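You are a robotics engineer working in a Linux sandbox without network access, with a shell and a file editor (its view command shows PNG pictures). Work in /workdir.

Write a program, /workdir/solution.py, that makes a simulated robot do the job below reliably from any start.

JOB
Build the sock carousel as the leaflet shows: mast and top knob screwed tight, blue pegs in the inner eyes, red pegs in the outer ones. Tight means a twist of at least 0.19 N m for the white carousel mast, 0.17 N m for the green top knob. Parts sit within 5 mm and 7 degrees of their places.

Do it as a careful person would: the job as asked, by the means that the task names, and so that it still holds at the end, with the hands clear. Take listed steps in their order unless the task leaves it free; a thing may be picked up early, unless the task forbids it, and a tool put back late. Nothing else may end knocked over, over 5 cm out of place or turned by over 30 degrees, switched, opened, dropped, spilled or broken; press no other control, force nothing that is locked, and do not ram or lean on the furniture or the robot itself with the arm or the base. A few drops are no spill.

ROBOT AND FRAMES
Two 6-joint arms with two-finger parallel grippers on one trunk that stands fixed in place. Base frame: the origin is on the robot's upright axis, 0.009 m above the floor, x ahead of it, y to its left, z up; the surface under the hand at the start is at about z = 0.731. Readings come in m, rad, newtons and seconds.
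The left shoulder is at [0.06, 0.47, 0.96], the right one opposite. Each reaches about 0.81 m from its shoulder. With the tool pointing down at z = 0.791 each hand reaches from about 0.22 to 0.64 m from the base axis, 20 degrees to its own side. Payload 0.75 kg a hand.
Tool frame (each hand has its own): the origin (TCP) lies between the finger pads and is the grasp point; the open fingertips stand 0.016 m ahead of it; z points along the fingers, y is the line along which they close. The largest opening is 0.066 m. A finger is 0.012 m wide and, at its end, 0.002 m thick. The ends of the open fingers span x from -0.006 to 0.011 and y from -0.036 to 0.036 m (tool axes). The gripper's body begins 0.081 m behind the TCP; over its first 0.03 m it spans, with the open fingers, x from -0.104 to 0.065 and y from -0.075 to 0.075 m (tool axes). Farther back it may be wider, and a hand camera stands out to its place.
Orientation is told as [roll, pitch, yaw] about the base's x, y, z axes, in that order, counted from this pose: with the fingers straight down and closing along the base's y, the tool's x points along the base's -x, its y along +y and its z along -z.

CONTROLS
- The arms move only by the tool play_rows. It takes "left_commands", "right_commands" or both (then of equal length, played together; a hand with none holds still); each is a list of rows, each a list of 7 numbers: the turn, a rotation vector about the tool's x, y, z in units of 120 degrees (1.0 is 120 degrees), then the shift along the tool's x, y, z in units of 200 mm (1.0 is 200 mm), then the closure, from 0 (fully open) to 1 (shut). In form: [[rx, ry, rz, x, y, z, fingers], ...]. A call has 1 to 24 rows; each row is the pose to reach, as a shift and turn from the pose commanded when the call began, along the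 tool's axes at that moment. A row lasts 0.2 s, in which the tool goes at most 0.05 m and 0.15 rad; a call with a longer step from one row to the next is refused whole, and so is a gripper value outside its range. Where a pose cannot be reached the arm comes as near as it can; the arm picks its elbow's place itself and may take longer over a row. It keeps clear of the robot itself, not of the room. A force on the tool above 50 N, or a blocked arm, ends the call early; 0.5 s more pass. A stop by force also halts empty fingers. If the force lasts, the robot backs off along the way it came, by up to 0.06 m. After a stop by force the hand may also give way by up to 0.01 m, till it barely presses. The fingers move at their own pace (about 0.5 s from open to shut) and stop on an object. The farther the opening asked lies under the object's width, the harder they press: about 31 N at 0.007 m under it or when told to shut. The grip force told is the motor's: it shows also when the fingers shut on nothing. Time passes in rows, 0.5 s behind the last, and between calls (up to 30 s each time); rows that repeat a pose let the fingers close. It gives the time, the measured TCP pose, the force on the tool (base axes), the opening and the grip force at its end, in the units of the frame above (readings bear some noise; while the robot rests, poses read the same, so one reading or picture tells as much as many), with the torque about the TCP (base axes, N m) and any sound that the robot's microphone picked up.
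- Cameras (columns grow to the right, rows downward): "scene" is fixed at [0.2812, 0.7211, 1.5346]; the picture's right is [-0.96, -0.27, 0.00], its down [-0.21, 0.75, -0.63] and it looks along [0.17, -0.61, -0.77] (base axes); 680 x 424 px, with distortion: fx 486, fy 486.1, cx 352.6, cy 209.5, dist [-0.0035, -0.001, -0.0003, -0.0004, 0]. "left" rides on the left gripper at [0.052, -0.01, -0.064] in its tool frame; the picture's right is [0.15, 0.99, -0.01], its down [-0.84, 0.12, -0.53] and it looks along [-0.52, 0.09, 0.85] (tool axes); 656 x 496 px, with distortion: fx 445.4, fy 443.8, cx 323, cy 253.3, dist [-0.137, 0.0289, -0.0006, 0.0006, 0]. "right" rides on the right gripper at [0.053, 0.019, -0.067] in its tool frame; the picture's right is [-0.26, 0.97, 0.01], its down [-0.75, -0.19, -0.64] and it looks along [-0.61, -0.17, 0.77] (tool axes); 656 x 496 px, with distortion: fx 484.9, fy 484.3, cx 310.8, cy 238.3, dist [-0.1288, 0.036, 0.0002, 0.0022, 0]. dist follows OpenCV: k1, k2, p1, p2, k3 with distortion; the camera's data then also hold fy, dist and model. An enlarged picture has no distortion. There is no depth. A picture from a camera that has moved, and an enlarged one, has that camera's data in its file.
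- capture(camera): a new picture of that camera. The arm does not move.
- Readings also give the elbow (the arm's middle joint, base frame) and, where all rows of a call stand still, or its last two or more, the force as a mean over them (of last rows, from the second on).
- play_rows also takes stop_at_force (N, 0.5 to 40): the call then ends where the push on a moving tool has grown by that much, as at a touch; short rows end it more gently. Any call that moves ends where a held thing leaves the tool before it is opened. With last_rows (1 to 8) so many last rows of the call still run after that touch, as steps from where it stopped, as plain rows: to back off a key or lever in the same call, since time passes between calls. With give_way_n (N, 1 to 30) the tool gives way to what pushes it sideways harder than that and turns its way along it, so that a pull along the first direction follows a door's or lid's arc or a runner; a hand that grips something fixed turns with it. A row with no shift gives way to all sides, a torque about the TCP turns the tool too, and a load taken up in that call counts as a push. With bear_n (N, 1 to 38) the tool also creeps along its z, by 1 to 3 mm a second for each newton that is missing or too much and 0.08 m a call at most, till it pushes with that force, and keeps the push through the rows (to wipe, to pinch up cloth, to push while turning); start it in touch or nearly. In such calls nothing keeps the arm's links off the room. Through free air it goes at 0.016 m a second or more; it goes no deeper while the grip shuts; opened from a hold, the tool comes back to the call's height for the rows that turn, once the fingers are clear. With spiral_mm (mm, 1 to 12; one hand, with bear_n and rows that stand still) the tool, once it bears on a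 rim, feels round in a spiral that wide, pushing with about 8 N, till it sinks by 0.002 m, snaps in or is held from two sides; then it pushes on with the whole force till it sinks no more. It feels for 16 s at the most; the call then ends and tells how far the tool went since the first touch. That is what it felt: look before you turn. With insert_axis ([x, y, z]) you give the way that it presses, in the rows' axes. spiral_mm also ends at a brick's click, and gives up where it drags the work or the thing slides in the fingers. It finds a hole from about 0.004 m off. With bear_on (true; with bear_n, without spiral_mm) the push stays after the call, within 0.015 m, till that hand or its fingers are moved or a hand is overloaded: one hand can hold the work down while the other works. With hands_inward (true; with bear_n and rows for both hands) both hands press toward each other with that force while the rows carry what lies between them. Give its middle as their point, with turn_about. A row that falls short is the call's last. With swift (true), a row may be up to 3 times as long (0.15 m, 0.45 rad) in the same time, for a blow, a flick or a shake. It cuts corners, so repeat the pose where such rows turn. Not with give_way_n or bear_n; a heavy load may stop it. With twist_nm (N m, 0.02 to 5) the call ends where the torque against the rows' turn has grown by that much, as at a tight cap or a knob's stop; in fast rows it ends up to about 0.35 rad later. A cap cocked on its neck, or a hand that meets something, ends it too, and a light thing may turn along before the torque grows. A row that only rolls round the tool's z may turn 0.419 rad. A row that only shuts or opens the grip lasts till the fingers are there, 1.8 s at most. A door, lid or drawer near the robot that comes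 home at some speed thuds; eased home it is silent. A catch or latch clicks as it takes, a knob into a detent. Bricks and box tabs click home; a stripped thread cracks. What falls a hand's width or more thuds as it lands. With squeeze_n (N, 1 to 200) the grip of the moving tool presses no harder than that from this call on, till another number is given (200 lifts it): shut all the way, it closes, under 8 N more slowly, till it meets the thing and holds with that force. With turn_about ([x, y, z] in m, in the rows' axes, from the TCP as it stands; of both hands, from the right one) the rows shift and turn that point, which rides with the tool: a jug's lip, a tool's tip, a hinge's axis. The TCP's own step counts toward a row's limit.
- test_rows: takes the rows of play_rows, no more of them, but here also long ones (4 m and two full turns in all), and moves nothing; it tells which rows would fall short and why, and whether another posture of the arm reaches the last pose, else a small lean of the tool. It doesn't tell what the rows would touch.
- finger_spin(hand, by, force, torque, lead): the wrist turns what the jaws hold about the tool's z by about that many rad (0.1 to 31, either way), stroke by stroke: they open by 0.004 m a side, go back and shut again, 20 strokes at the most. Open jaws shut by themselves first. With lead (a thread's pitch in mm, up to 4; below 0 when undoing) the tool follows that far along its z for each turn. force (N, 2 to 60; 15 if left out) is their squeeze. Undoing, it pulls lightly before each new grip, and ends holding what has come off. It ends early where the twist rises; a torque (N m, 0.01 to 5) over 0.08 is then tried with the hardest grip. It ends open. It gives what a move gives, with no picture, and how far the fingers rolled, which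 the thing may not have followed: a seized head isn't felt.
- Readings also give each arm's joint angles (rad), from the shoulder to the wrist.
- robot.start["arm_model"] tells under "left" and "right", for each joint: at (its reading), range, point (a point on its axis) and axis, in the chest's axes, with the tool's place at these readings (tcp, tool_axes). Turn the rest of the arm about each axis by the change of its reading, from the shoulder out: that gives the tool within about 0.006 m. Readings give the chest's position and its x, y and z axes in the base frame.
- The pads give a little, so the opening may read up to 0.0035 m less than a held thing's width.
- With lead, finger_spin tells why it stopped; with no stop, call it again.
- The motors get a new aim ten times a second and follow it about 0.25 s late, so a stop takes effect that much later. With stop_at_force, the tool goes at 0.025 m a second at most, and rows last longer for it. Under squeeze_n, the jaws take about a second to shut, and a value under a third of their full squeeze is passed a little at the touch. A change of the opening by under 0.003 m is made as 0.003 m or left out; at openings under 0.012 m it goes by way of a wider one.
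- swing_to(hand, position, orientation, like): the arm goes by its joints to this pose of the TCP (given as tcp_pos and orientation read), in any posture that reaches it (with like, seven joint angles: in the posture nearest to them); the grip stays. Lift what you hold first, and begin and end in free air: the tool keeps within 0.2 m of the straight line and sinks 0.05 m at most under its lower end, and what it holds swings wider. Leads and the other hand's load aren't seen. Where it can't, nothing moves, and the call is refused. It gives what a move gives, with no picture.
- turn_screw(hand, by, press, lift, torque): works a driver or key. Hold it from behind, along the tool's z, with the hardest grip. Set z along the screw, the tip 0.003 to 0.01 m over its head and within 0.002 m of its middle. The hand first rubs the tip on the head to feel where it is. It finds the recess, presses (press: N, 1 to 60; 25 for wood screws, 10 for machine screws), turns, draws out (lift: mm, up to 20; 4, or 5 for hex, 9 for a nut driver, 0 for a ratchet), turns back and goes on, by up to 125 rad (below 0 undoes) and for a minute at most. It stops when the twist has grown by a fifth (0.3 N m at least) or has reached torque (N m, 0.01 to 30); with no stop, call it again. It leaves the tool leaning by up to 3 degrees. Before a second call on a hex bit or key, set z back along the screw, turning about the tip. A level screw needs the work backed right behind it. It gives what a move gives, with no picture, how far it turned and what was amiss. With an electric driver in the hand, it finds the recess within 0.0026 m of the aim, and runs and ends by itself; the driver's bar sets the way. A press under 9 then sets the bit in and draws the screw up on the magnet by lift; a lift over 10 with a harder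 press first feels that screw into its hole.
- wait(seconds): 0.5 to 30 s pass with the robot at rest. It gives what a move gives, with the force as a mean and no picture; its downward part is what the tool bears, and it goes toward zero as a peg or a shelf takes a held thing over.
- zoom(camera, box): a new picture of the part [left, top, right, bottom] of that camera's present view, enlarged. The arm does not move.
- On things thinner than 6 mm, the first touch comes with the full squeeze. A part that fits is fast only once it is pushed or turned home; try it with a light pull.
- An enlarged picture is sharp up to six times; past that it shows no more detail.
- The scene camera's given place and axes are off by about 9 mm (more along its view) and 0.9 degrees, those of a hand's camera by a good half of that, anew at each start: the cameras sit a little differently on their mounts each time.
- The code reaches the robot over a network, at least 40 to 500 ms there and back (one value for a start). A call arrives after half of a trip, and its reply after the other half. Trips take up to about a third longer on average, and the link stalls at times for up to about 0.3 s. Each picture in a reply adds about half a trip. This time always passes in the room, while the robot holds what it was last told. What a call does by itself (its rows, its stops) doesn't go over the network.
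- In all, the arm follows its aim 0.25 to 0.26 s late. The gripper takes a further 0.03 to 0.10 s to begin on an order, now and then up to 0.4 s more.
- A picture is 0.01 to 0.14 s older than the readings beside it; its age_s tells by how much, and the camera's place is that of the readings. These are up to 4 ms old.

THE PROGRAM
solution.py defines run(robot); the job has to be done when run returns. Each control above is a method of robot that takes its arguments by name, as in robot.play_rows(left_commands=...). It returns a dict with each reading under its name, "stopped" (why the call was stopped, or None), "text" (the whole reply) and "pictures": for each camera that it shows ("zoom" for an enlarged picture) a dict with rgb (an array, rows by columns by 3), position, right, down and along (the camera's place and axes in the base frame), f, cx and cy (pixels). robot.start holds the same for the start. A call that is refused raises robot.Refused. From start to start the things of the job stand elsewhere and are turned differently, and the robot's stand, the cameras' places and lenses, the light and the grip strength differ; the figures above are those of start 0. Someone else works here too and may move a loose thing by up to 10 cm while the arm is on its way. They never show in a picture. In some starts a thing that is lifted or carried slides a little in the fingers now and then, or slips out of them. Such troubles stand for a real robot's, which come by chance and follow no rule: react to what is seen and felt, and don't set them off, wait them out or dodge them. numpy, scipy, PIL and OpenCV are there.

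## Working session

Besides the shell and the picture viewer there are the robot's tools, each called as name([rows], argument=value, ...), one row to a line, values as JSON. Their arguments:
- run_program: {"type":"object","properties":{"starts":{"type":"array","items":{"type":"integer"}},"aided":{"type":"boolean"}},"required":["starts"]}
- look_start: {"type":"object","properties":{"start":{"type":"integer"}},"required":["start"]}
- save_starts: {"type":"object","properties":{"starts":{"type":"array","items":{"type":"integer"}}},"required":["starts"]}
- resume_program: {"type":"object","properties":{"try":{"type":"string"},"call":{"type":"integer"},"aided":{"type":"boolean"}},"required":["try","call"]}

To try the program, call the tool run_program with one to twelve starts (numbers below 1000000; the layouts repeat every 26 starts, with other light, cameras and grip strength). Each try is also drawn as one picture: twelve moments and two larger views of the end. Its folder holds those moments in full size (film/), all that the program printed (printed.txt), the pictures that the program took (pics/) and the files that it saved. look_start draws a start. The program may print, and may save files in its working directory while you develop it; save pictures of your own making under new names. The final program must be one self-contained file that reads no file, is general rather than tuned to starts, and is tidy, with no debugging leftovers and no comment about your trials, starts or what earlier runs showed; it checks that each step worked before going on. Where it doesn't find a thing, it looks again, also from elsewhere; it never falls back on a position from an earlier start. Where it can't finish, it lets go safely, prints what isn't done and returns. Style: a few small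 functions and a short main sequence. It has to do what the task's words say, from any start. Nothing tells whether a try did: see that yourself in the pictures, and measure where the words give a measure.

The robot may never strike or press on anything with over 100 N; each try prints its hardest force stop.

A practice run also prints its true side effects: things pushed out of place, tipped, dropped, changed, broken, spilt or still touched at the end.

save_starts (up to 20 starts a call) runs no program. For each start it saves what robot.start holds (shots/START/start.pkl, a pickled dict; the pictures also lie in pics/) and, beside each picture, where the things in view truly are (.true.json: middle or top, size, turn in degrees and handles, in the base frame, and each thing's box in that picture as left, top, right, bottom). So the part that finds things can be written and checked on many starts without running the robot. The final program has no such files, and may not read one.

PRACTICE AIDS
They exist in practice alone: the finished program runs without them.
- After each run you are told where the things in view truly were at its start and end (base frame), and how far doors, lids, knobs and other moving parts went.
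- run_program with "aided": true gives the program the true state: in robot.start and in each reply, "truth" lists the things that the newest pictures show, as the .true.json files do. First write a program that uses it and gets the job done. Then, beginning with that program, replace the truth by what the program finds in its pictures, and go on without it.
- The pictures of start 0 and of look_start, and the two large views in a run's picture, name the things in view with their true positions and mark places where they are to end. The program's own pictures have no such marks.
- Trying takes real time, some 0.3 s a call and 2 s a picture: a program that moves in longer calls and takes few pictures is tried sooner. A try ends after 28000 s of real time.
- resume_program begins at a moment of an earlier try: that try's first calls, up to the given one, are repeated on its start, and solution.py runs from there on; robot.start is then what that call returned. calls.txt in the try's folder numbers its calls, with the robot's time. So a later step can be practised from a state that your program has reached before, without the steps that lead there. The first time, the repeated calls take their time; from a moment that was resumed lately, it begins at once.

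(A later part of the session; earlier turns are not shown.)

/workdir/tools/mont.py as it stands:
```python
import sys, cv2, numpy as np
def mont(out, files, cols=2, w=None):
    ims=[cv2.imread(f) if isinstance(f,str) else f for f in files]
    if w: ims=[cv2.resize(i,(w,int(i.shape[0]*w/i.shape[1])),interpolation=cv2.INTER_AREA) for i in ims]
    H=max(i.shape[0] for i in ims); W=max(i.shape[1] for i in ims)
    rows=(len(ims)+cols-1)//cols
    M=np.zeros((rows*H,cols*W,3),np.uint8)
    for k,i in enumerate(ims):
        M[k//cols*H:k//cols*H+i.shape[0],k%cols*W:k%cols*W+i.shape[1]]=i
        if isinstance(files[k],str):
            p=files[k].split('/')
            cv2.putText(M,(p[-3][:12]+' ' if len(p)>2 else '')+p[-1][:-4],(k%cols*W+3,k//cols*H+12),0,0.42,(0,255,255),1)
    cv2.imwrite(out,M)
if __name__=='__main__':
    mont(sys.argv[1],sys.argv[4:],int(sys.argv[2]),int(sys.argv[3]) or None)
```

View /workdir/view/a.png

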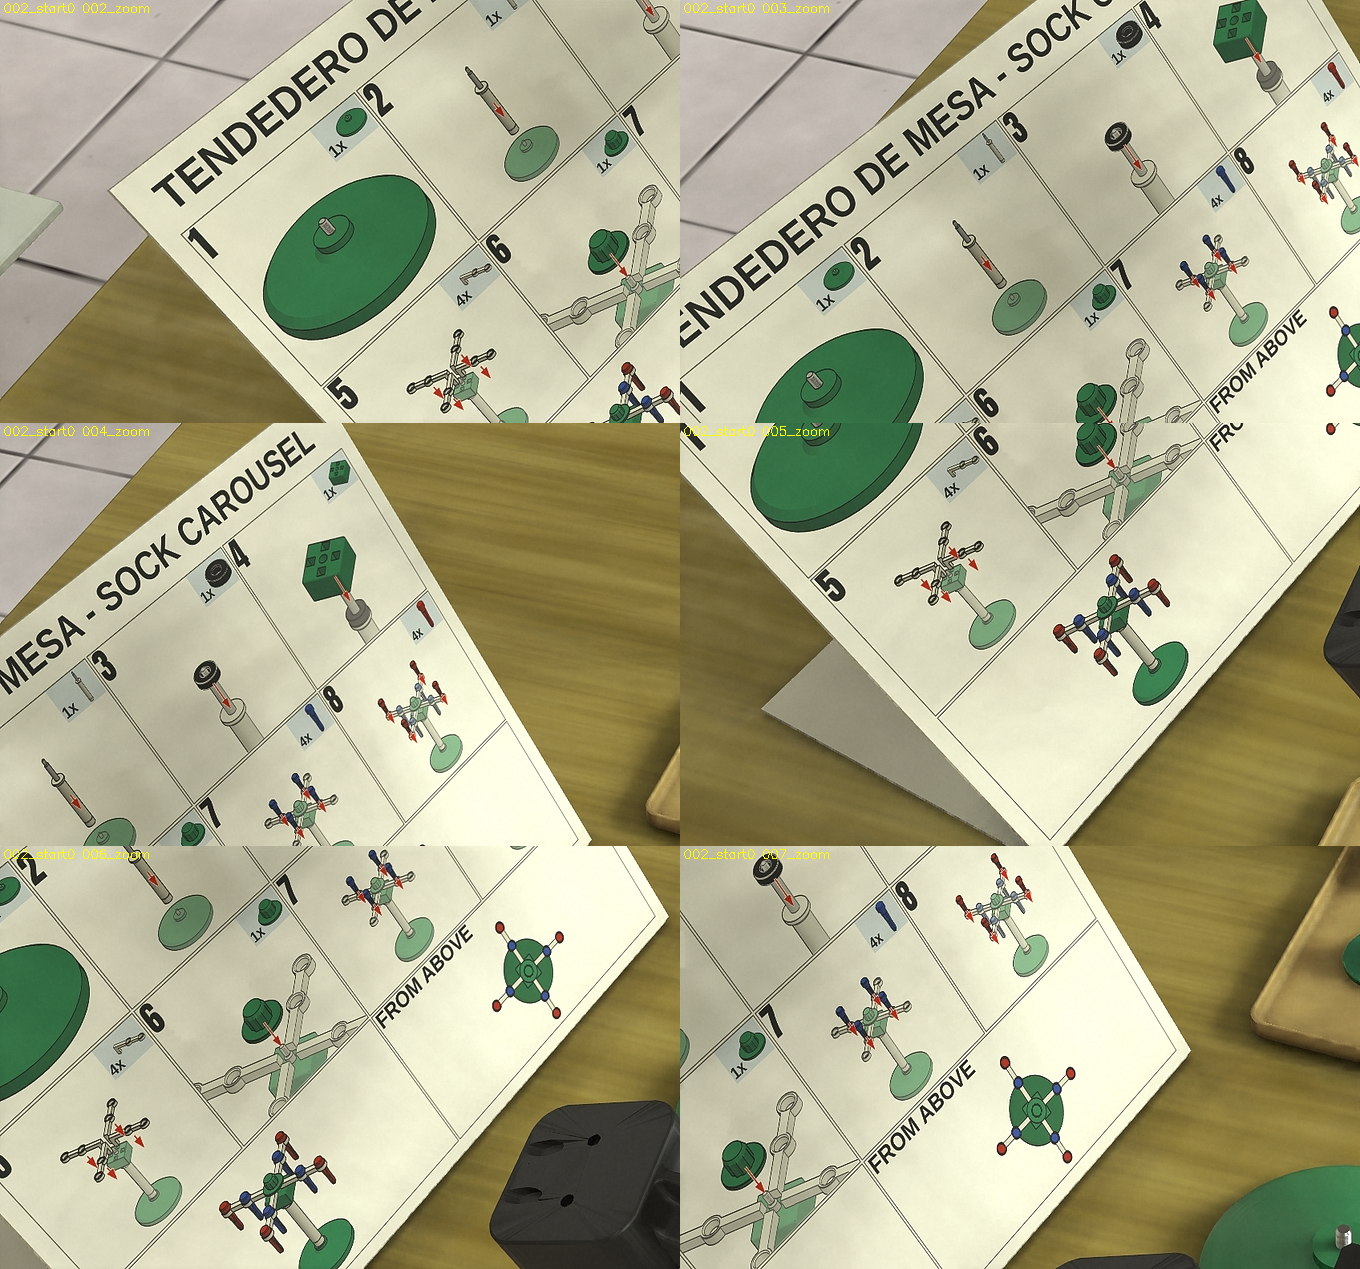

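View /workdir/view/b.png

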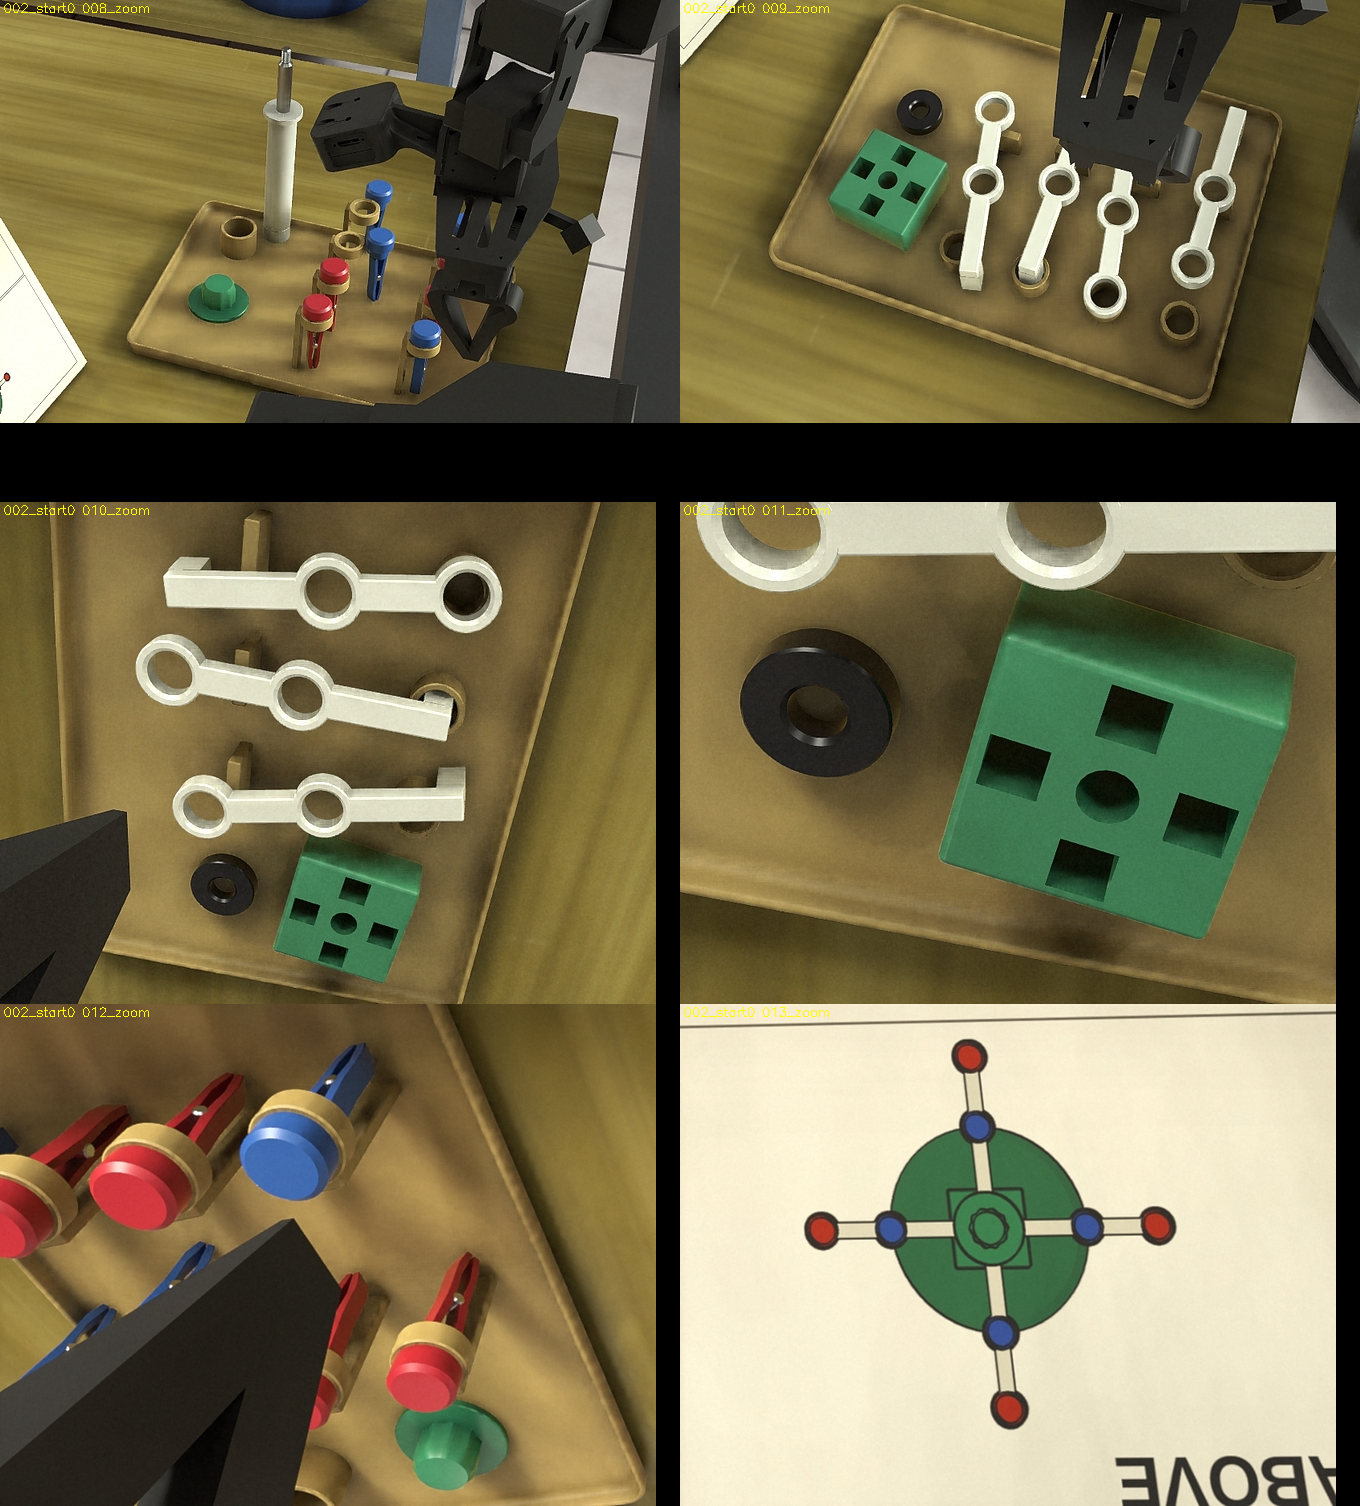

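View /workdir/view/c.png

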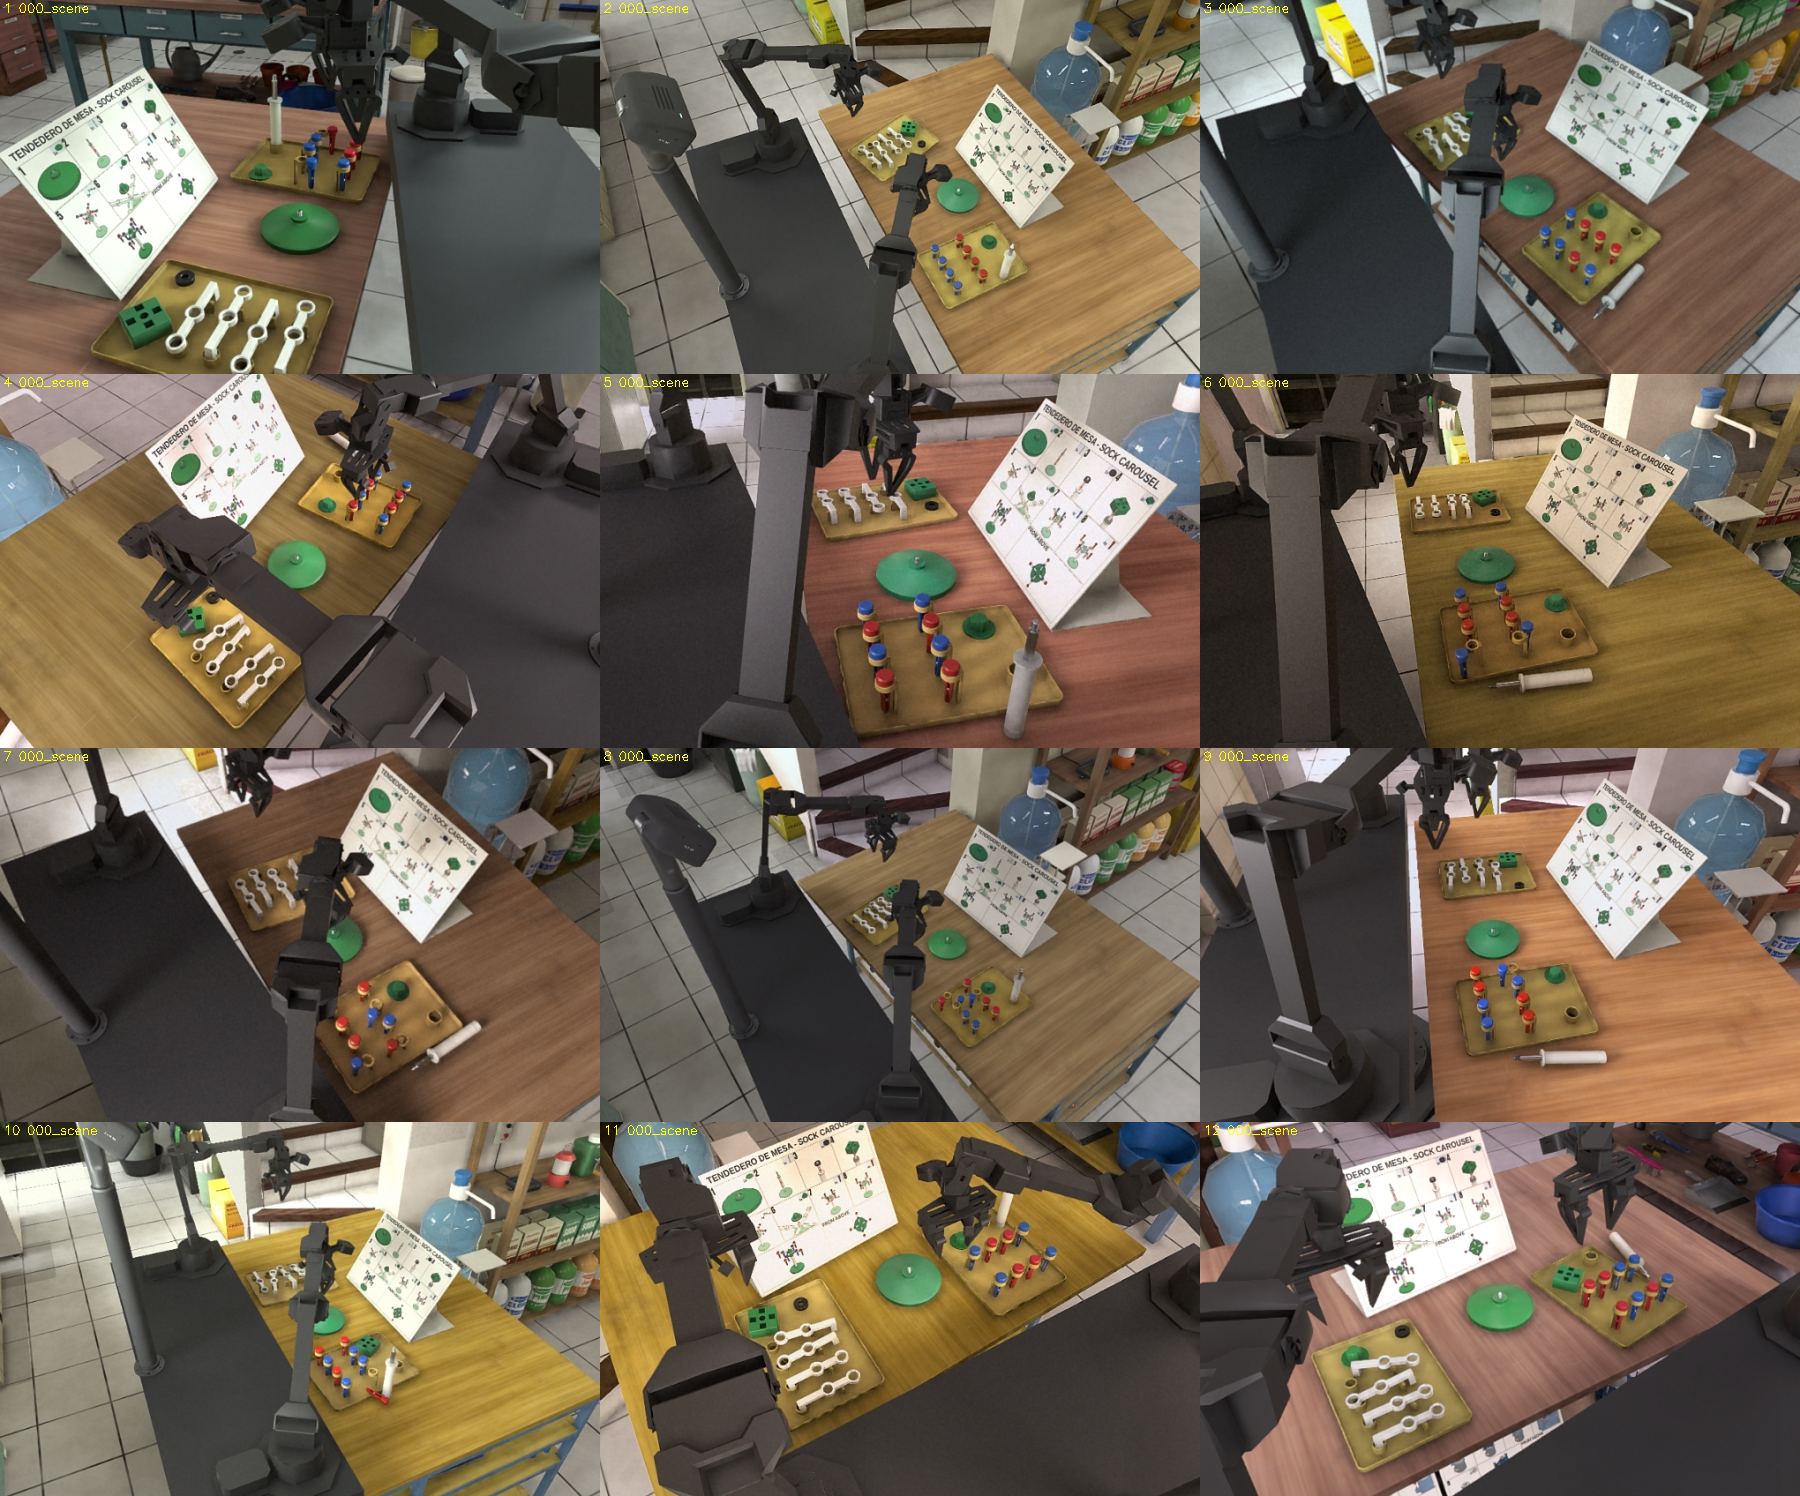

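save_starts(starts=[26,27,28,29,30,31,32,33,34,35,36,37,38,52,53,54,55,56,57,58])

```text
shots/26: start.pkl, pics/000_scene.true.json, pics/000_right.true.json, pics/000_left.true.json
shots/27: start.pkl, pics/000_scene.true.json, pics/000_right.true.json, pics/000_left.true.json
shots/28: start.pkl, pics/000_scene.true.json, pics/000_right.true.json, pics/000_left.true.json
shots/29: start.pkl, pics/000_scene.true.json, pics/000_right.true.json, pics/000_left.true.json
shots/30: start.pkl, pics/000_scene.true.json, pics/000_right.true.json, pics/000_left.true.json
shots/31: start.pkl, pics/000_scene.true.json, pics/000_right.true.json, pics/000_left.true.json
shots/32: start.pkl, pics/000_scene.true.json, pics/000_right.true.json, pics/000_left.true.json
shots/33: start.pkl, pics/000_scene.true.json, pics/000_right.true.json, pics/000_left.true.json
shots/34: start.pkl, pics/000_scene.true.json, pics/000_right.true.json, pics/000_left.true.json
shots/35: start.pkl, pics/000_scene.true.json, pics/000_right.true.json, pics/000_left.true.json
shots/36: start.pkl, pics/000_scene.true.json, pics/000_right.true.json, pics/000_left.true.json
shots/37: start.pkl, pics/000_scene.true.json, pics/000_right.true.json, pics/000_left.true.json
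shots/38: start.pkl, pics/000_scene.true.json, pics/000_right.true.json, pics/000_left.true.json
shots/52: start.pkl, pics/000_scene.true.json, pics/000_right.true.json, pics/000_left.true.json
shots/53: start.pkl, pics/000_scene.true.json, pics/000_right.true.json, pics/000_left.true.json
shots/54: start.pkl, pics/000_scene.true.json, pics/000_right.true.json, pics/000_left.true.json
shots/55: start.pkl, pics/000_scene.true.json, pics/000_right.true.json, pics/000_left.true.json
shots/56: start.pkl, pics/000_scene.true.json, pics/000_right.true.json, pics/000_left.true.json
shots/57: start.pkl, pics/000_scene.true.json, pics/000_right.true.json, pics/000_left.true.json
shots/58: start.pkl, pics/000_scene.true.json, pics/000_right.true.json, pics/000_left.true.json
```

```bash
cd /workdir; cat > tools/truth.py <<'EOF'
import json,glob,pickle,os,numpy as np
def truth(s):
    out=[]
    for c in('scene','left','right'):
        for t in json.load(open(f'/workdir/shots/{s}/pics/000_{c}.true.json'))['things']:
            if not any(o['name']==t['name'] and o.get('centre')==t.get('centre') for o in out): out.append(t)
    return out
def starts(): return sorted(int(x) for x in os.listdir('/workdir/shots'))
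EOF
cat > /tmp/a.py <<'EOF'
import sys; sys.path.insert(0,'tools')
from truth import *
names=set()
for s in starts():
    T=truth(s); names|={t['name'] for t in T}
    def g(n): return [t for t in T if n in t['name']]
    f=lambda t:'(%d,%d,%d)'%tuple(1000*x for x in t['centre'])
    m=g('mast')
    print(s,'foot',[f(t)+'z%.3f'%t['foot_top_z'][0]+' d%.3f'%t['size'][0] for t in g('foot')],'mast',[(f(t),t['tilt'],t['yaw'],max(t['size'])) for t in m],'hub',[(f(t),t['tilt']) for t in g('hub')],'col',[(f(t),t['tilt']) for t in g('collar')],'arm',[t['tilt'] for t in g(' arm')],'peg',[t['tilt'] for t in g('peg') if t['tilt']],len(g('peg')))
print(names)
EOF
python3 /tmp/a.py | tr -d "'[]"
```

```text
0 foot (466,95,754)z0.731 d0.147 mast ((484,-247,830), 0, 114.0, 0.189) hub ((508,420,749), 0) col ((512,357,740), 0) arm 0, 5, 0, 0 peg 2 8
1 foot (369,-124,762)z0.737 d0.162 mast ((465,-458,846), 0, -69.0, 0.209) hub ((585,169,756), 0) col ((557,52,746), 0) arm 0, 5, 0, 5 peg  8
2 foot (595,65,771)z0.748 d0.150 mast ((575,-275,849), 0, -14.0, 0.194) hub ((568,428,766), 0) col ((584,343,756), 0) arm 5, 0, 0, 0 peg  8
3 foot (467,-17,755)z0.731 d0.155 mast ((496,-394,748), 88, -70.0, 0.199) hub ((507,380,750), 0) col ((548,278,740), 0) arm 0, 11, 0, 5 peg  8
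4 foot (444,89,761)z0.740 d0.141 mast ((543,-357,755), 88, -20.0, 0.182) hub ((556,348,757), 0) col ((559,273,748), 0) arm 0, 6, 6, 0 peg  8
5 foot (436,-18,768)z0.744 d0.158 mast ((405,-395,846), 0, -56.0, 0.203) hub ((596,291,763), 0) col ((591,216,753), 0) arm 5, 5, 0, 0 peg  8
6 foot (476,31,760)z0.738 d0.143 mast ((400,-332,753), 88, -20.0, 0.184) hub ((622,334,755), 0) col ((617,250,746), 0) arm 0, 0, 5, 5 peg  8
7 foot (430,-50,759)z0.735 d0.162 mast ((474,-459,751), 88, -80.0, 0.209) hub ((534,204,754), 0) col ((527,129,744), 0) arm 0, 5, 0, 0 peg  8
8 foot (538,6,765)z0.744 d0.139 mast ((582,-309,837), 0, -26.0, 0.179) hub ((500,331,760), 0) col ((516,232,752), 0) arm 0, 5, 5, 5 peg 7 8
9 foot (383,-80,758)z0.737 d0.140 mast ((455,-436,752), 88, -7.0, 0.18) hub ((487,257,754), 0) col ((498,130,745), 0) arm 0, 0, 0, 0 peg  8
10 foot (403,82,762)z0.738 d0.158 mast ((429,-306,839), 0, -157.0, 0.203) hub ((476,-111,757), 0) col ((514,279,747), 0) arm 0, 0, 6, 4 peg 97 8
11 foot (465,32,774)z0.750 d0.162 mast ((516,-289,858), 0, 50.0, 0.208) hub ((508,389,769), 0) col ((522,295,759), 0) arm 0, 0, 6, 0 peg  8
12 foot (531,-85,770)z0.747 d0.150 mast ((487,-451,763), 88, -109.0, 0.193) hub ((507,-264,765), 0) col ((586,129,755), 0) arm 0, 0, 5, 0 peg  8
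26 foot (466,95,754)z0.731 d0.147 mast ((484,-247,830), 0, 114.0, 0.189) hub ((508,420,749), 0) col ((512,357,740), 0) arm 0, 5, 0, 0 peg  7
27 foot (369,-123,762)z0.737 d0.162 mast ((465,-458,846), 0, -69.0, 0.209) hub ((585,169,756), 0) col ((557,52,746), 0) arm 0, 5, 0, 5 peg  8
28 foot (595,65,771)z0.748 d0.150 mast ((575,-275,849), 0, -14.0, 0.194) hub ((568,428,766), 0) col ((584,343,756), 0) arm 5, 0, 0, 0 peg  8
29 foot (467,-17,755)z0.731 d0.155 mast ((496,-394,748), 88, -70.0, 0.199) hub ((507,380,750), 0) col ((548,278,740), 0) arm 0, 11, 0, 5 peg  8
30 foot (444,89,761)z0.740 d0.141 mast ((543,-357,755), 88, -20.0, 0.182) hub ((556,348,757), 0) col ((559,273,748), 0) arm 0, 6, 6, 0 peg  8
31 foot (436,-18,768)z0.744 d0.158 mast ((405,-395,846), 0, -56.0, 0.203) hub ((596,291,763), 0) col ((591,216,753), 0) arm 5, 5, 0, 0 peg  8
32 foot (476,31,760)z0.738 d0.143 mast ((399,-331,753), 88, -20.0, 0.184) hub ((622,334,755), 0) col ((617,250,746), 0) arm 0, 0, 5, 5 peg  8
33 foot (430,-50,759)z0.735 d0.162 mast ((474,-461,751), 88, -83.0, 0.209) hub ((534,204,754), 0) col ((527,129,744), 0) arm 0, 5, 0, 0 peg  8
34 foot (538,6,765)z0.744 d0.139 mast ((582,-309,837), 0, -26.0, 0.179) hub ((500,331,760), 0) col ((516,232,752), 0) arm 0, 5, 5, 5 peg 7 8
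35 foot (383,-80,758)z0.737 d0.140 mast ((454,-436,752), 88, -7.0, 0.18) hub ((487,257,754), 0) col ((498,130,745), 0) arm 0, 0, 0, 0 peg  8
36 foot (403,82,762)z0.738 d0.158 mast ((430,-306,839), 0, -157.0, 0.203) hub ((476,-111,757), 0) col ((514,279,747), 0) arm 0, 0, 6, 4 peg 98 8
37 foot (465,32,774)z0.750 d0.162 mast ((516,-289,858), 0, 50.0, 0.208) hub ((508,389,769), 0) col ((522,295,759), 0) arm 0, 0, 6, 0 peg  8
38 foot (531,-85,770)z0.747 d0.150 mast ((474,-486,763), 88, 78.0, 0.193) hub ((507,-264,765), 0) col ((586,129,755), 0) arm 0, 0, 5, 0 peg  8
52 foot (466,95,754)z0.731 d0.147 mast ((484,-247,830), 0, 114.0, 0.189) hub ((508,420,749), 0) col ((512,357,740), 0) arm 0, 5, 0, 0 peg 2 8
53 foot (369,-124,762)z0.737 d0.162 mast ((465,-458,846), 0, -69.0, 0.209) hub ((585,169,756), 0) col ((557,52,746), 0) arm 0, 5, 0, 5 peg  8
54 foot (595,65,771)z0.748 d0.150 mast ((575,-275,849), 0, -14.0, 0.194) hub ((568,428,766), 0) col ((584,343,756), 0) arm 5, 0, 0, 0 peg  8
55 foot (467,-17,755)z0.731 d0.155 mast ((500,-406,748), 88, -70.0, 0.199) hub ((507,380,750), 0) col ((548,278,740), 0) arm 0, 11, 0, 5 peg  8
56 foot (444,89,761)z0.740 d0.141 mast ((544,-357,755), 88, -20.0, 0.182) hub ((556,349,757), 0) col ((559,273,748), 0) arm 0, 6, 6, 0 peg  8
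57 foot (436,-18,768)z0.744 d0.158 mast ((404,-395,846), 0, -56.0, 0.203) hub ((596,291,763), 0) col ((591,216,753), 0) arm 5, 5, 0, 0 peg  8
58 foot (476,31,760)z0.738 d0.143 mast ((400,-332,753), 88, -20.0, 0.184) hub ((622,334,755), 0) col ((617,250,746), 0) arm 0, 0, 5, 5 peg  8
{blue swivel peg, weighted carousel foot, white carousel mast, black thrust collar, green square hub, white carousel arm, red swivel peg, green top knob}
```

```bash
cd /workdir; cat > /tmp/a.py <<'EOF'
import sys; sys.path.insert(0,'tools')
from truth import *
from scipy.spatial.transform import Rotation as Ro
np.set_printoptions(precision=2,suppress=True,linewidth=200)
R0=np.diag([-1,1,-1.])
for s in starts()[:20]:
    S=pickle.load(open(f'shots/{s}/start.pkl','rb'))
    o=[]
    for h in('left','right'):
        R=Ro.from_euler('xyz',S[h+'_orientation']).as_matrix()@R0
        P=S['pictures'][h]
        o+=[np.round(1000*R.T@(P['position']-S[h+'_tcp_pos'])).astype(int),R.T@P['along'],int(P['f']),P['rgb'].shape[:2],np.array(S[h+'_tcp_pos'])]
    P=S['pictures']['scene']
    print(s,*o,P['position'],int(P['f']),P['rgb'].shape[:2],P.get('model'),S['pictures']['left'].get('model'))
print(S['pictures']['left'].keys(), S['chest position'])
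EOF
python3 /tmp/a.py; python3 tools/mont.py view/c.png 4 450 shots/{1,2,3,6,10,12}/pics/000_{left,right}.png
```

```text
0 [ 52 -10 -65] [-0.52  0.09  0.85] 445 (496, 656) [0.33 0.45 1.03] [ 53  18 -67] [-0.61 -0.17  0.77] 484 (496, 656) [0.28 0.04 0.95] [0.28 0.72 1.53] 486 (424, 680) radial radial
1 [ 53 -15 -66] [-0.61  0.09  0.79] 477 (496, 656) [0.28 0.09 1.08] [ 49   9 -68] [-0.56 -0.1   0.82] 425 (496, 656) [ 0.32 -0.15  1.06] [0.29 0.69 1.34] 557 (424, 680) radial radial
2 [ 47 -19 -65] [-0.54  0.21  0.82] 415 (496, 656) [0.31 0.32 1.09] [ 53  17 -68] [-0.62 -0.19  0.76] 452 (496, 656) [ 0.35 -0.05  0.99] [-0.04 -0.83  2.22] 571 (424, 680) radial radial
3 [ 44 -17 -64] [-0.6   0.2   0.77] 399 (496, 656) [0.33 0.25 1.05] [ 45  14 -65] [-0.61 -0.21  0.77] 397 (496, 656) [ 0.35 -0.04  1.  ] [-0.05 -0.81  1.81] 571 (424, 680) radial radial
4 [ 55 -18 -68] [-0.59  0.22  0.78] 427 (496, 656) [0.42 0.4  1.02] [ 52  10 -63] [-0.53 -0.08  0.85] 438 (496, 656) [ 0.35 -0.03  0.97] [0.11 0.59 1.6 ] 488 (424, 680) radial radial
5 [ 55 -18 -69] [-0.55  0.18  0.82] 422 (496, 656) [0.33 0.26 1.05] [ 52   7 -64] [-0.58 -0.17  0.8 ] 407 (496, 656) [ 0.35 -0.06  1.  ] [ 0.04 -0.76  1.37] 588 (424, 680) radial radial
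6 [ 55 -18 -69] [-0.63  0.17  0.76] 423 (496, 656) [0.32 0.31 1.07] [ 55  15 -66] [-0.58 -0.21  0.79] 460 (496, 656) [ 0.29 -0.03  1.06] [ 0.13 -0.69  1.35] 453 (424, 680) radial radial
7 [ 55 -13 -66] [-0.52  0.16  0.84] 433 (496, 656) [0.36 0.22 1.05] [ 56  16 -68] [-0.56 -0.14  0.82] 379 (496, 656) [ 0.33 -0.13  1.01] [-0.07 -0.7   1.92] 582 (424, 680) radial radial
8 [ 52 -15 -66] [-0.51  0.14  0.85] 442 (496, 656) [0.45 0.32 0.99] [ 50   7 -63] [-0.58 -0.15  0.8 ] 435 (496, 656) [ 0.35 -0.04  0.96] [-0.19 -0.91  2.11] 560 (424, 680) radial radial
9 [ 48 -10 -63] [-0.53  0.2   0.82] 381 (496, 656) [0.38 0.18 0.98] [ 46  15 -65] [-0.61 -0.21  0.77] 455 (496, 656) [ 0.27 -0.1   1.07] [ 0.26 -0.78  1.45] 444 (424, 680) radial radial
10 [ 55 -14 -68] [-0.52  0.15  0.84] 378 (496, 656) [0.39 0.45 1.07] [ 48  15 -64] [-0.55 -0.08  0.83] 432 (496, 656) [0.35 0.02 0.96] [-0.22 -1.13  1.91] 571 (424, 680) radial radial
11 [ 51  -9 -64] [-0.56  0.13  0.82] 444 (496, 656) [0.38 0.43 1.07] [ 45  14 -64] [-0.59 -0.22  0.77] 472 (496, 656) [0.35 0.01 0.97] [-0.11  0.41  1.62] 501 (424, 680) radial radial
12 [ 52 -12 -66] [-0.63  0.12  0.77] 449 (496, 656) [0.41 0.27 1.03] [ 51  17 -66] [-0.63 -0.15  0.76] 471 (496, 656) [ 0.33 -0.12  1.05] [-0.13  0.39  1.48] 556 (424, 680) radial radial
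26 [ 53 -11 -66] [-0.6   0.19  0.77] 449 (496, 656) [0.33 0.39 1.03] [ 45   8 -63] [-0.64 -0.15  0.76] 438 (496, 656) [ 0.29 -0.01  0.95] [-0.09  0.78  1.83] 560 (424, 680) radial radial
27 [ 49 -11 -63] [-0.64  0.14  0.76] 472 (496, 656) [0.32 0.15 1.06] [ 55  15 -68] [-0.57 -0.1   0.81] 444 (496, 656) [ 0.33 -0.12  1.05] [-0.1   1.15  1.9 ] 577 (424, 680) radial radial
28 [ 53 -12 -65] [-0.52  0.15  0.84] 454 (496, 656) [0.37 0.39 0.99] [ 53   7 -68] [-0.5  -0.16  0.85] 431 (496, 656) [ 0.35 -0.01  1.  ] [-0.49  0.93  2.01] 577 (424, 680) radial radial
29 [ 50  -8 -64] [-0.5   0.16  0.85] 385 (496, 656) [0.35 0.29 1.07] [ 47   6 -64] [-0.53 -0.21  0.82] 400 (496, 656) [ 0.35 -0.03  1.  ] [ 0.43 -0.75  1.49] 419 (424, 680) radial radial
30 [ 50  -7 -69] [-0.6   0.18  0.78] 417 (496, 656) [0.38 0.33 0.99] [ 45  11 -64] [-0.54 -0.13  0.83] 469 (496, 656) [ 0.29 -0.03  1.06] [-0.28 -1.12  1.94] 565 (424, 680) radial radial
31 [ 49 -17 -66] [-0.54  0.16  0.82] 426 (496, 656) [0.31 0.17 1.08] [ 52  15 -65] [-0.52 -0.12  0.85] 478 (496, 656) [ 0.29 -0.04  1.06] [-0.14 -0.88  1.72] 577 (424, 680) radial radial
32 [ 52  -7 -65] [-0.5   0.16  0.85] 428 (496, 656) [0.32 0.32 1.06] [ 49  12 -63] [-0.52 -0.1   0.85] 458 (496, 656) [ 0.29 -0.02  1.08] [-0.2   0.71  1.76] 577 (424, 680) radial radial
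dict_keys(['position', 'right', 'down', 'along', 'f', 'cx', 'cy', 'fy', 'dist', 'model', 'age_s', 'rgb']) [0.0, -0.0001, 0.96]
```

View /workdir/view/c.png

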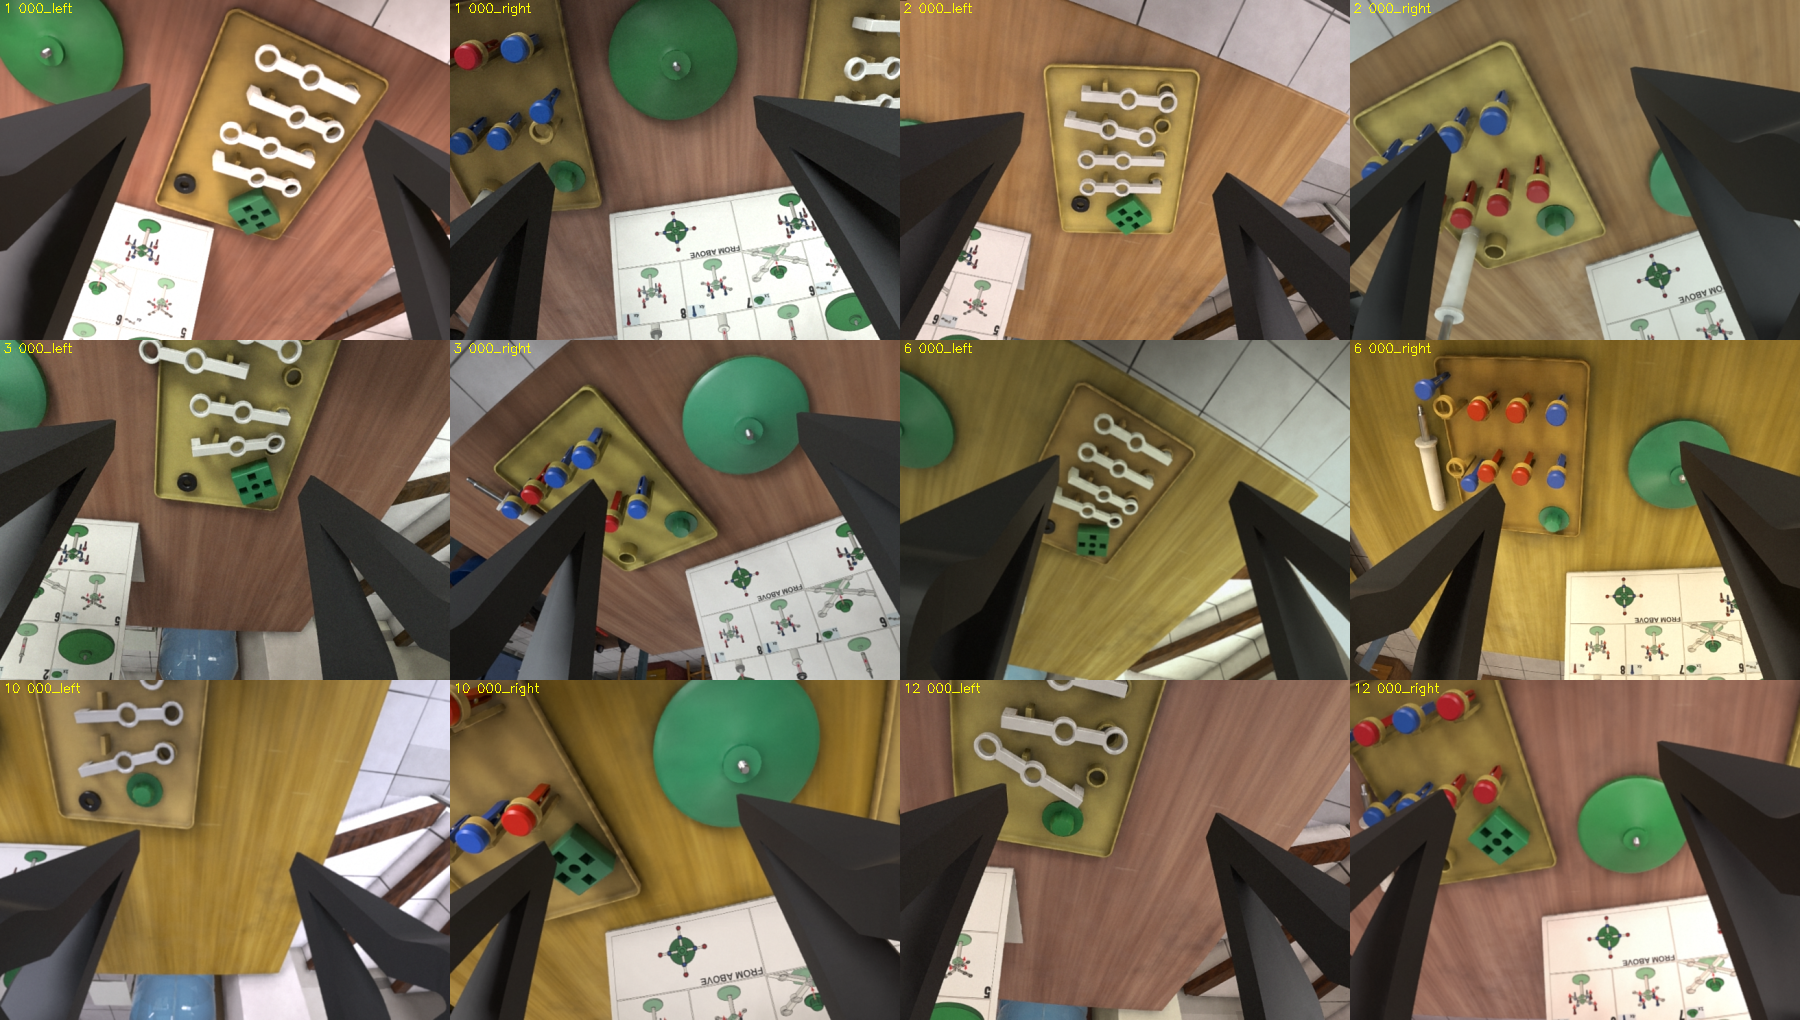

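```bash
cd /workdir
cat > solution.py <<'EOF'
import numpy as np, pickle, time, os, sys
from scipy.spatial.transform import Rotation as Ro
R0=np.diag([-1,1,-1.])
np.set_printoptions(precision=2,suppress=True,linewidth=200)
def pose(r,h): return np.array(r[h+'_tcp_pos']), Ro.from_euler('xyz',r[h+'_orientation']).as_matrix()@R0
def run(robot):
    print(os.getcwd(), __file__ if '__file__' in globals() else None)
    h='right'
    p=np.array([.40,-.2,.92]); o=[0,0,0.6]
    t0=time.time()
    r=robot.swing_to(hand=h,position=list(p),orientation=o)
    print(r['text'], r.keys(), time.time()-t0)
    R=Ro.from_euler('xyz',o).as_matrix()@R0
    def step(d,n=1,show=False):
        nonlocal p
        d=np.array(d)/1000.
        t0=time.time()
        rows=[[0,0,0,*(R.T@d*(k+1)/n/0.2),0] for k in range(n)]
        r=robot.play_rows(right_commands=rows)
        p=p+d
        q,Q=pose(r,h)
        if show: print(r['text'],r.keys(),r['pictures'].keys())
        print(d*1000,'err',(q-p)*1000,np.degrees(Ro.from_matrix(Q@R.T).as_rotvec()),r[h+'_force'],r['t'],'%.2f'%(time.time()-t0))
    step([0,0,0],show=True)
    for ax in range(3):
        for sg in (1,-1):
            for k in range(6):
                d=[0,0,0]; d[ax]=sg*2; step(d)
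    step([0,0,0],5)
    print(robot.test_rows(right_commands=[[0,0,0,-1,0,0,0],[0,0,0,-2,0,0,0]]))
    r=robot.capture(camera='right'); print(r['text'],r.keys())
    r=robot.wait(seconds=1); print(r['text'])
EOF
```

```text
(no output)
```

run_program(starts=[3])

```text
start 3: the program ran to its end; ended at 38 s after 42 calls; force stops 0; side effects: none; picture: runs/004_start3/film.png
truly, at the start (base frame, m): weighted carousel foot middle [0.467, -0.017, 0.755], turned -155.0 degrees; black thrust collar middle [0.548, 0.278, 0.74], turned 6.0 degrees; green square hub middle [0.507, 0.38, 0.75], turned 39.0 degrees; white carousel arm middle [0.311, 0.289, 0.753], turned 87.0 degrees; blue swivel peg middle [0.504, -0.172, 0.776], turned 97.0 degrees; red swivel peg middle [0.437, -0.29, 0.776], turned 67.0 degrees; white carousel arm middle [0.361, 0.241, 0.746], turned -83.0 degrees; blue swivel peg middle [0.425, -0.242, 0.776], turned -77.0 degrees; red swivel peg middle [0.516, -0.221, 0.776], turned 151.0 degrees; white carousel arm middle [0.401, 0.314, 0.753], turned -81.0 degrees; blue swivel peg middle [0.414, -0.194, 0.776], turned 153.0 degrees; red swivel peg middle [0.527, -0.269, 0.776], turned 102.0 degrees; white carousel arm middle [0.45, 0.329, 0.75], turned 112.0 degrees; blue swivel peg middle [0.448, -0.338, 0.776], turned -59.0 degrees; red swivel peg middle [0.539, -0.317, 0.776], turned -77.0 degrees; white carousel mast middle [0.496, -0.394, 0.748], turned -70.0 degrees
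truly, at the end (base frame, m): weighted carousel foot middle [0.467, -0.017, 0.755], turned -155.0 degrees; black thrust collar middle [0.548, 0.278, 0.74], turned 6.0 degrees; green square hub middle [0.507, 0.38, 0.75], turned 39.0 degrees; white carousel arm middle [0.311, 0.289, 0.753], turned 87.0 degrees; blue swivel peg middle [0.504, -0.172, 0.776], turned 97.0 degrees; red swivel peg middle [0.437, -0.29, 0.776], turned 67.0 degrees; white carousel arm middle [0.361, 0.241, 0.746], turned -83.0 degrees; blue swivel peg middle [0.425, -0.242, 0.776], turned -77.0 degrees; red swivel peg middle [0.516, -0.221, 0.776], turned 151.0 degrees; white carousel arm middle [0.401, 0.314, 0.753], turned -81.0 degrees; blue swivel peg middle [0.414, -0.194, 0.776], turned 153.0 degrees; red swivel peg middle [0.527, -0.269, 0.776], turned 102.0 degrees; white carousel arm middle [0.45, 0.329, 0.75], turned 112.0 degrees; blue swivel peg middle [0.448, -0.338, 0.776], turned -59.0 degrees; red swivel peg middle [0.539, -0.317, 0.776], turned -77.0 degrees; white carousel mast middle [0.496, -0.394, 0.748], turned -70.0 degrees
 0. -2.  0.] err [-2.2  0.4 -9.3] [-0.87  1.07 -0.11] [9.1, 8.4, 0.9] 21.7 0.77
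[ 0. -2.  0.] err [ -2.6  -0.4 -11.9] [-1.06  1.35 -0.06] [10.8, 9.1, -0.6] 22.6 0.49
[ 0. -2.  0.] err [ -2.4  -0.4 -13.4] [-1.16  1.5  -0.17] [12.2, 11.1, -0.8] 23.5 0.50
[0. 0. 2.] err [ -2.4  -0.4 -14.9] [-1.1   1.4  -0.17] [9.7, 7.6, -3.7] 24.4 0.50
[0. 0. 2.] err [ -3.5  -1.1 -15.4] [-1.24  1.72 -0.17] [6.0, 4.8, -4.6] 25.2 0.51
[0. 0. 2.] err [ -4.1  -2.  -16.7] [-1.39  1.83 -0.05] [3.3, 3.7, -6.5] 26.1 0.50
[0. 0. 2.] err [ -5.2  -2.5 -16.8] [-1.55  1.86 -0.05] [1.2, 1.5, -6.6] 27.0 0.82
[0. 0. 2.] err [ -4.7  -2.9 -17.2] [-1.56  1.98 -0.05] [0.8, 0.4, -8.1] 27.9 0.50
[0. 0. 2.] err [ -5.   -2.9 -18.1] [-1.56  1.98 -0.05] [0.7, 0.8, -7.9] 28.8 0.50
[ 0.  0. -2.] err [ -5.   -2.9 -16.1] [-1.56  1.98 -0.05] [2.7, 3.1, -5.0] 29.6 0.45
[ 0.  0. -2.] err [ -3.8  -2.3 -14.2] [-1.32  1.73 -0.06] [2.5, 3.7, -3.1] 30.5 0.45
[ 0.  0. -2.] err [ -3.   -1.6 -11.9] [-1.11  1.53 -0.06] [6.6, 5.4, -1.8] 31.4 0.46
[ 0.  0. -2.] err [ -2.2  -0.8 -10.1] [-0.93  1.17 -0.11] [7.5, 7.2, 0.1] 32.2 0.74
[ 0.  0. -2.] err [-1.7 -0.3 -8.5] [-0.84  1.02 -0.06] [7.8, 7.0, 1.3] 33.1 0.47
[ 0.  0. -2.] err [-1.3  0.2 -6.8] [-0.71  0.83 -0.06] [5.1, 4.3, 1.1] 34.0 0.46
[0. 0. 0.] err [-1.3  0.2 -6.8] [-0.71  0.83 -0.06] [5.0, 4.7, 1.7] 35.7 0.86
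{'stopped': None, 'text': 'right hand would fall short: row 1, 2 (row 1: the arm is stretched; short by 0.049 m and 0.0 rad; no clear posture reaches the last pose from here)', 'right hand would fall short': 'row 1, 2 (row 1: the arm is stretched; short by 0.049 m and 0.0 rad; no clear posture reaches the last pose from here)', 'pictures': {}}
taken dict_keys(['stopped', 'text', 'taken', 'pictures'])
t: 37.8
left_tcp_pos: [0.3337, 0.2519, 1.0496]
left_orientation: [0.013, 0.01, -0.002]
left_force: [-1.4, 1.3, -1.6]
left_mean force: [-0.75, 1.04, -1.34]
left_ft_torque: [-0.17, -0.01, -0.03]
left_finger_gap: 0.0659
left_grip_force: 0.1
left_joint angles: [0.675, -0.021, 0.0, 1.63, -0.003, 1.548, 0.672]
left_elbow: [0.1021, 0.437, 1.261]
right_tcp_pos: [0.3987, -0.1998, 0.9132]
right_orientation: [-0.002, 0.019, 0.599]
right_force: [4.6, 4.9, 2.2]
right_mean force: [5.11, 4.37, 2.18]
right_ft_torque: [-0.16, 0.2, 0.0]
right_finger_gap: 0.0659
right_grip_force: 0.1
right_joint angles: [0.672, 0.346, 0.0, 1.597, 0.0, 1.22, 0.073]
right_elbow: [0.183, -0.3718, 1.222]
chest position: [-0.0, 0.0, 0.96]
chest axes: [[1.0, 0.0, 0.0], [0.0, 1.0, 0.0], [0.0, 0.0, 1.0]]
```

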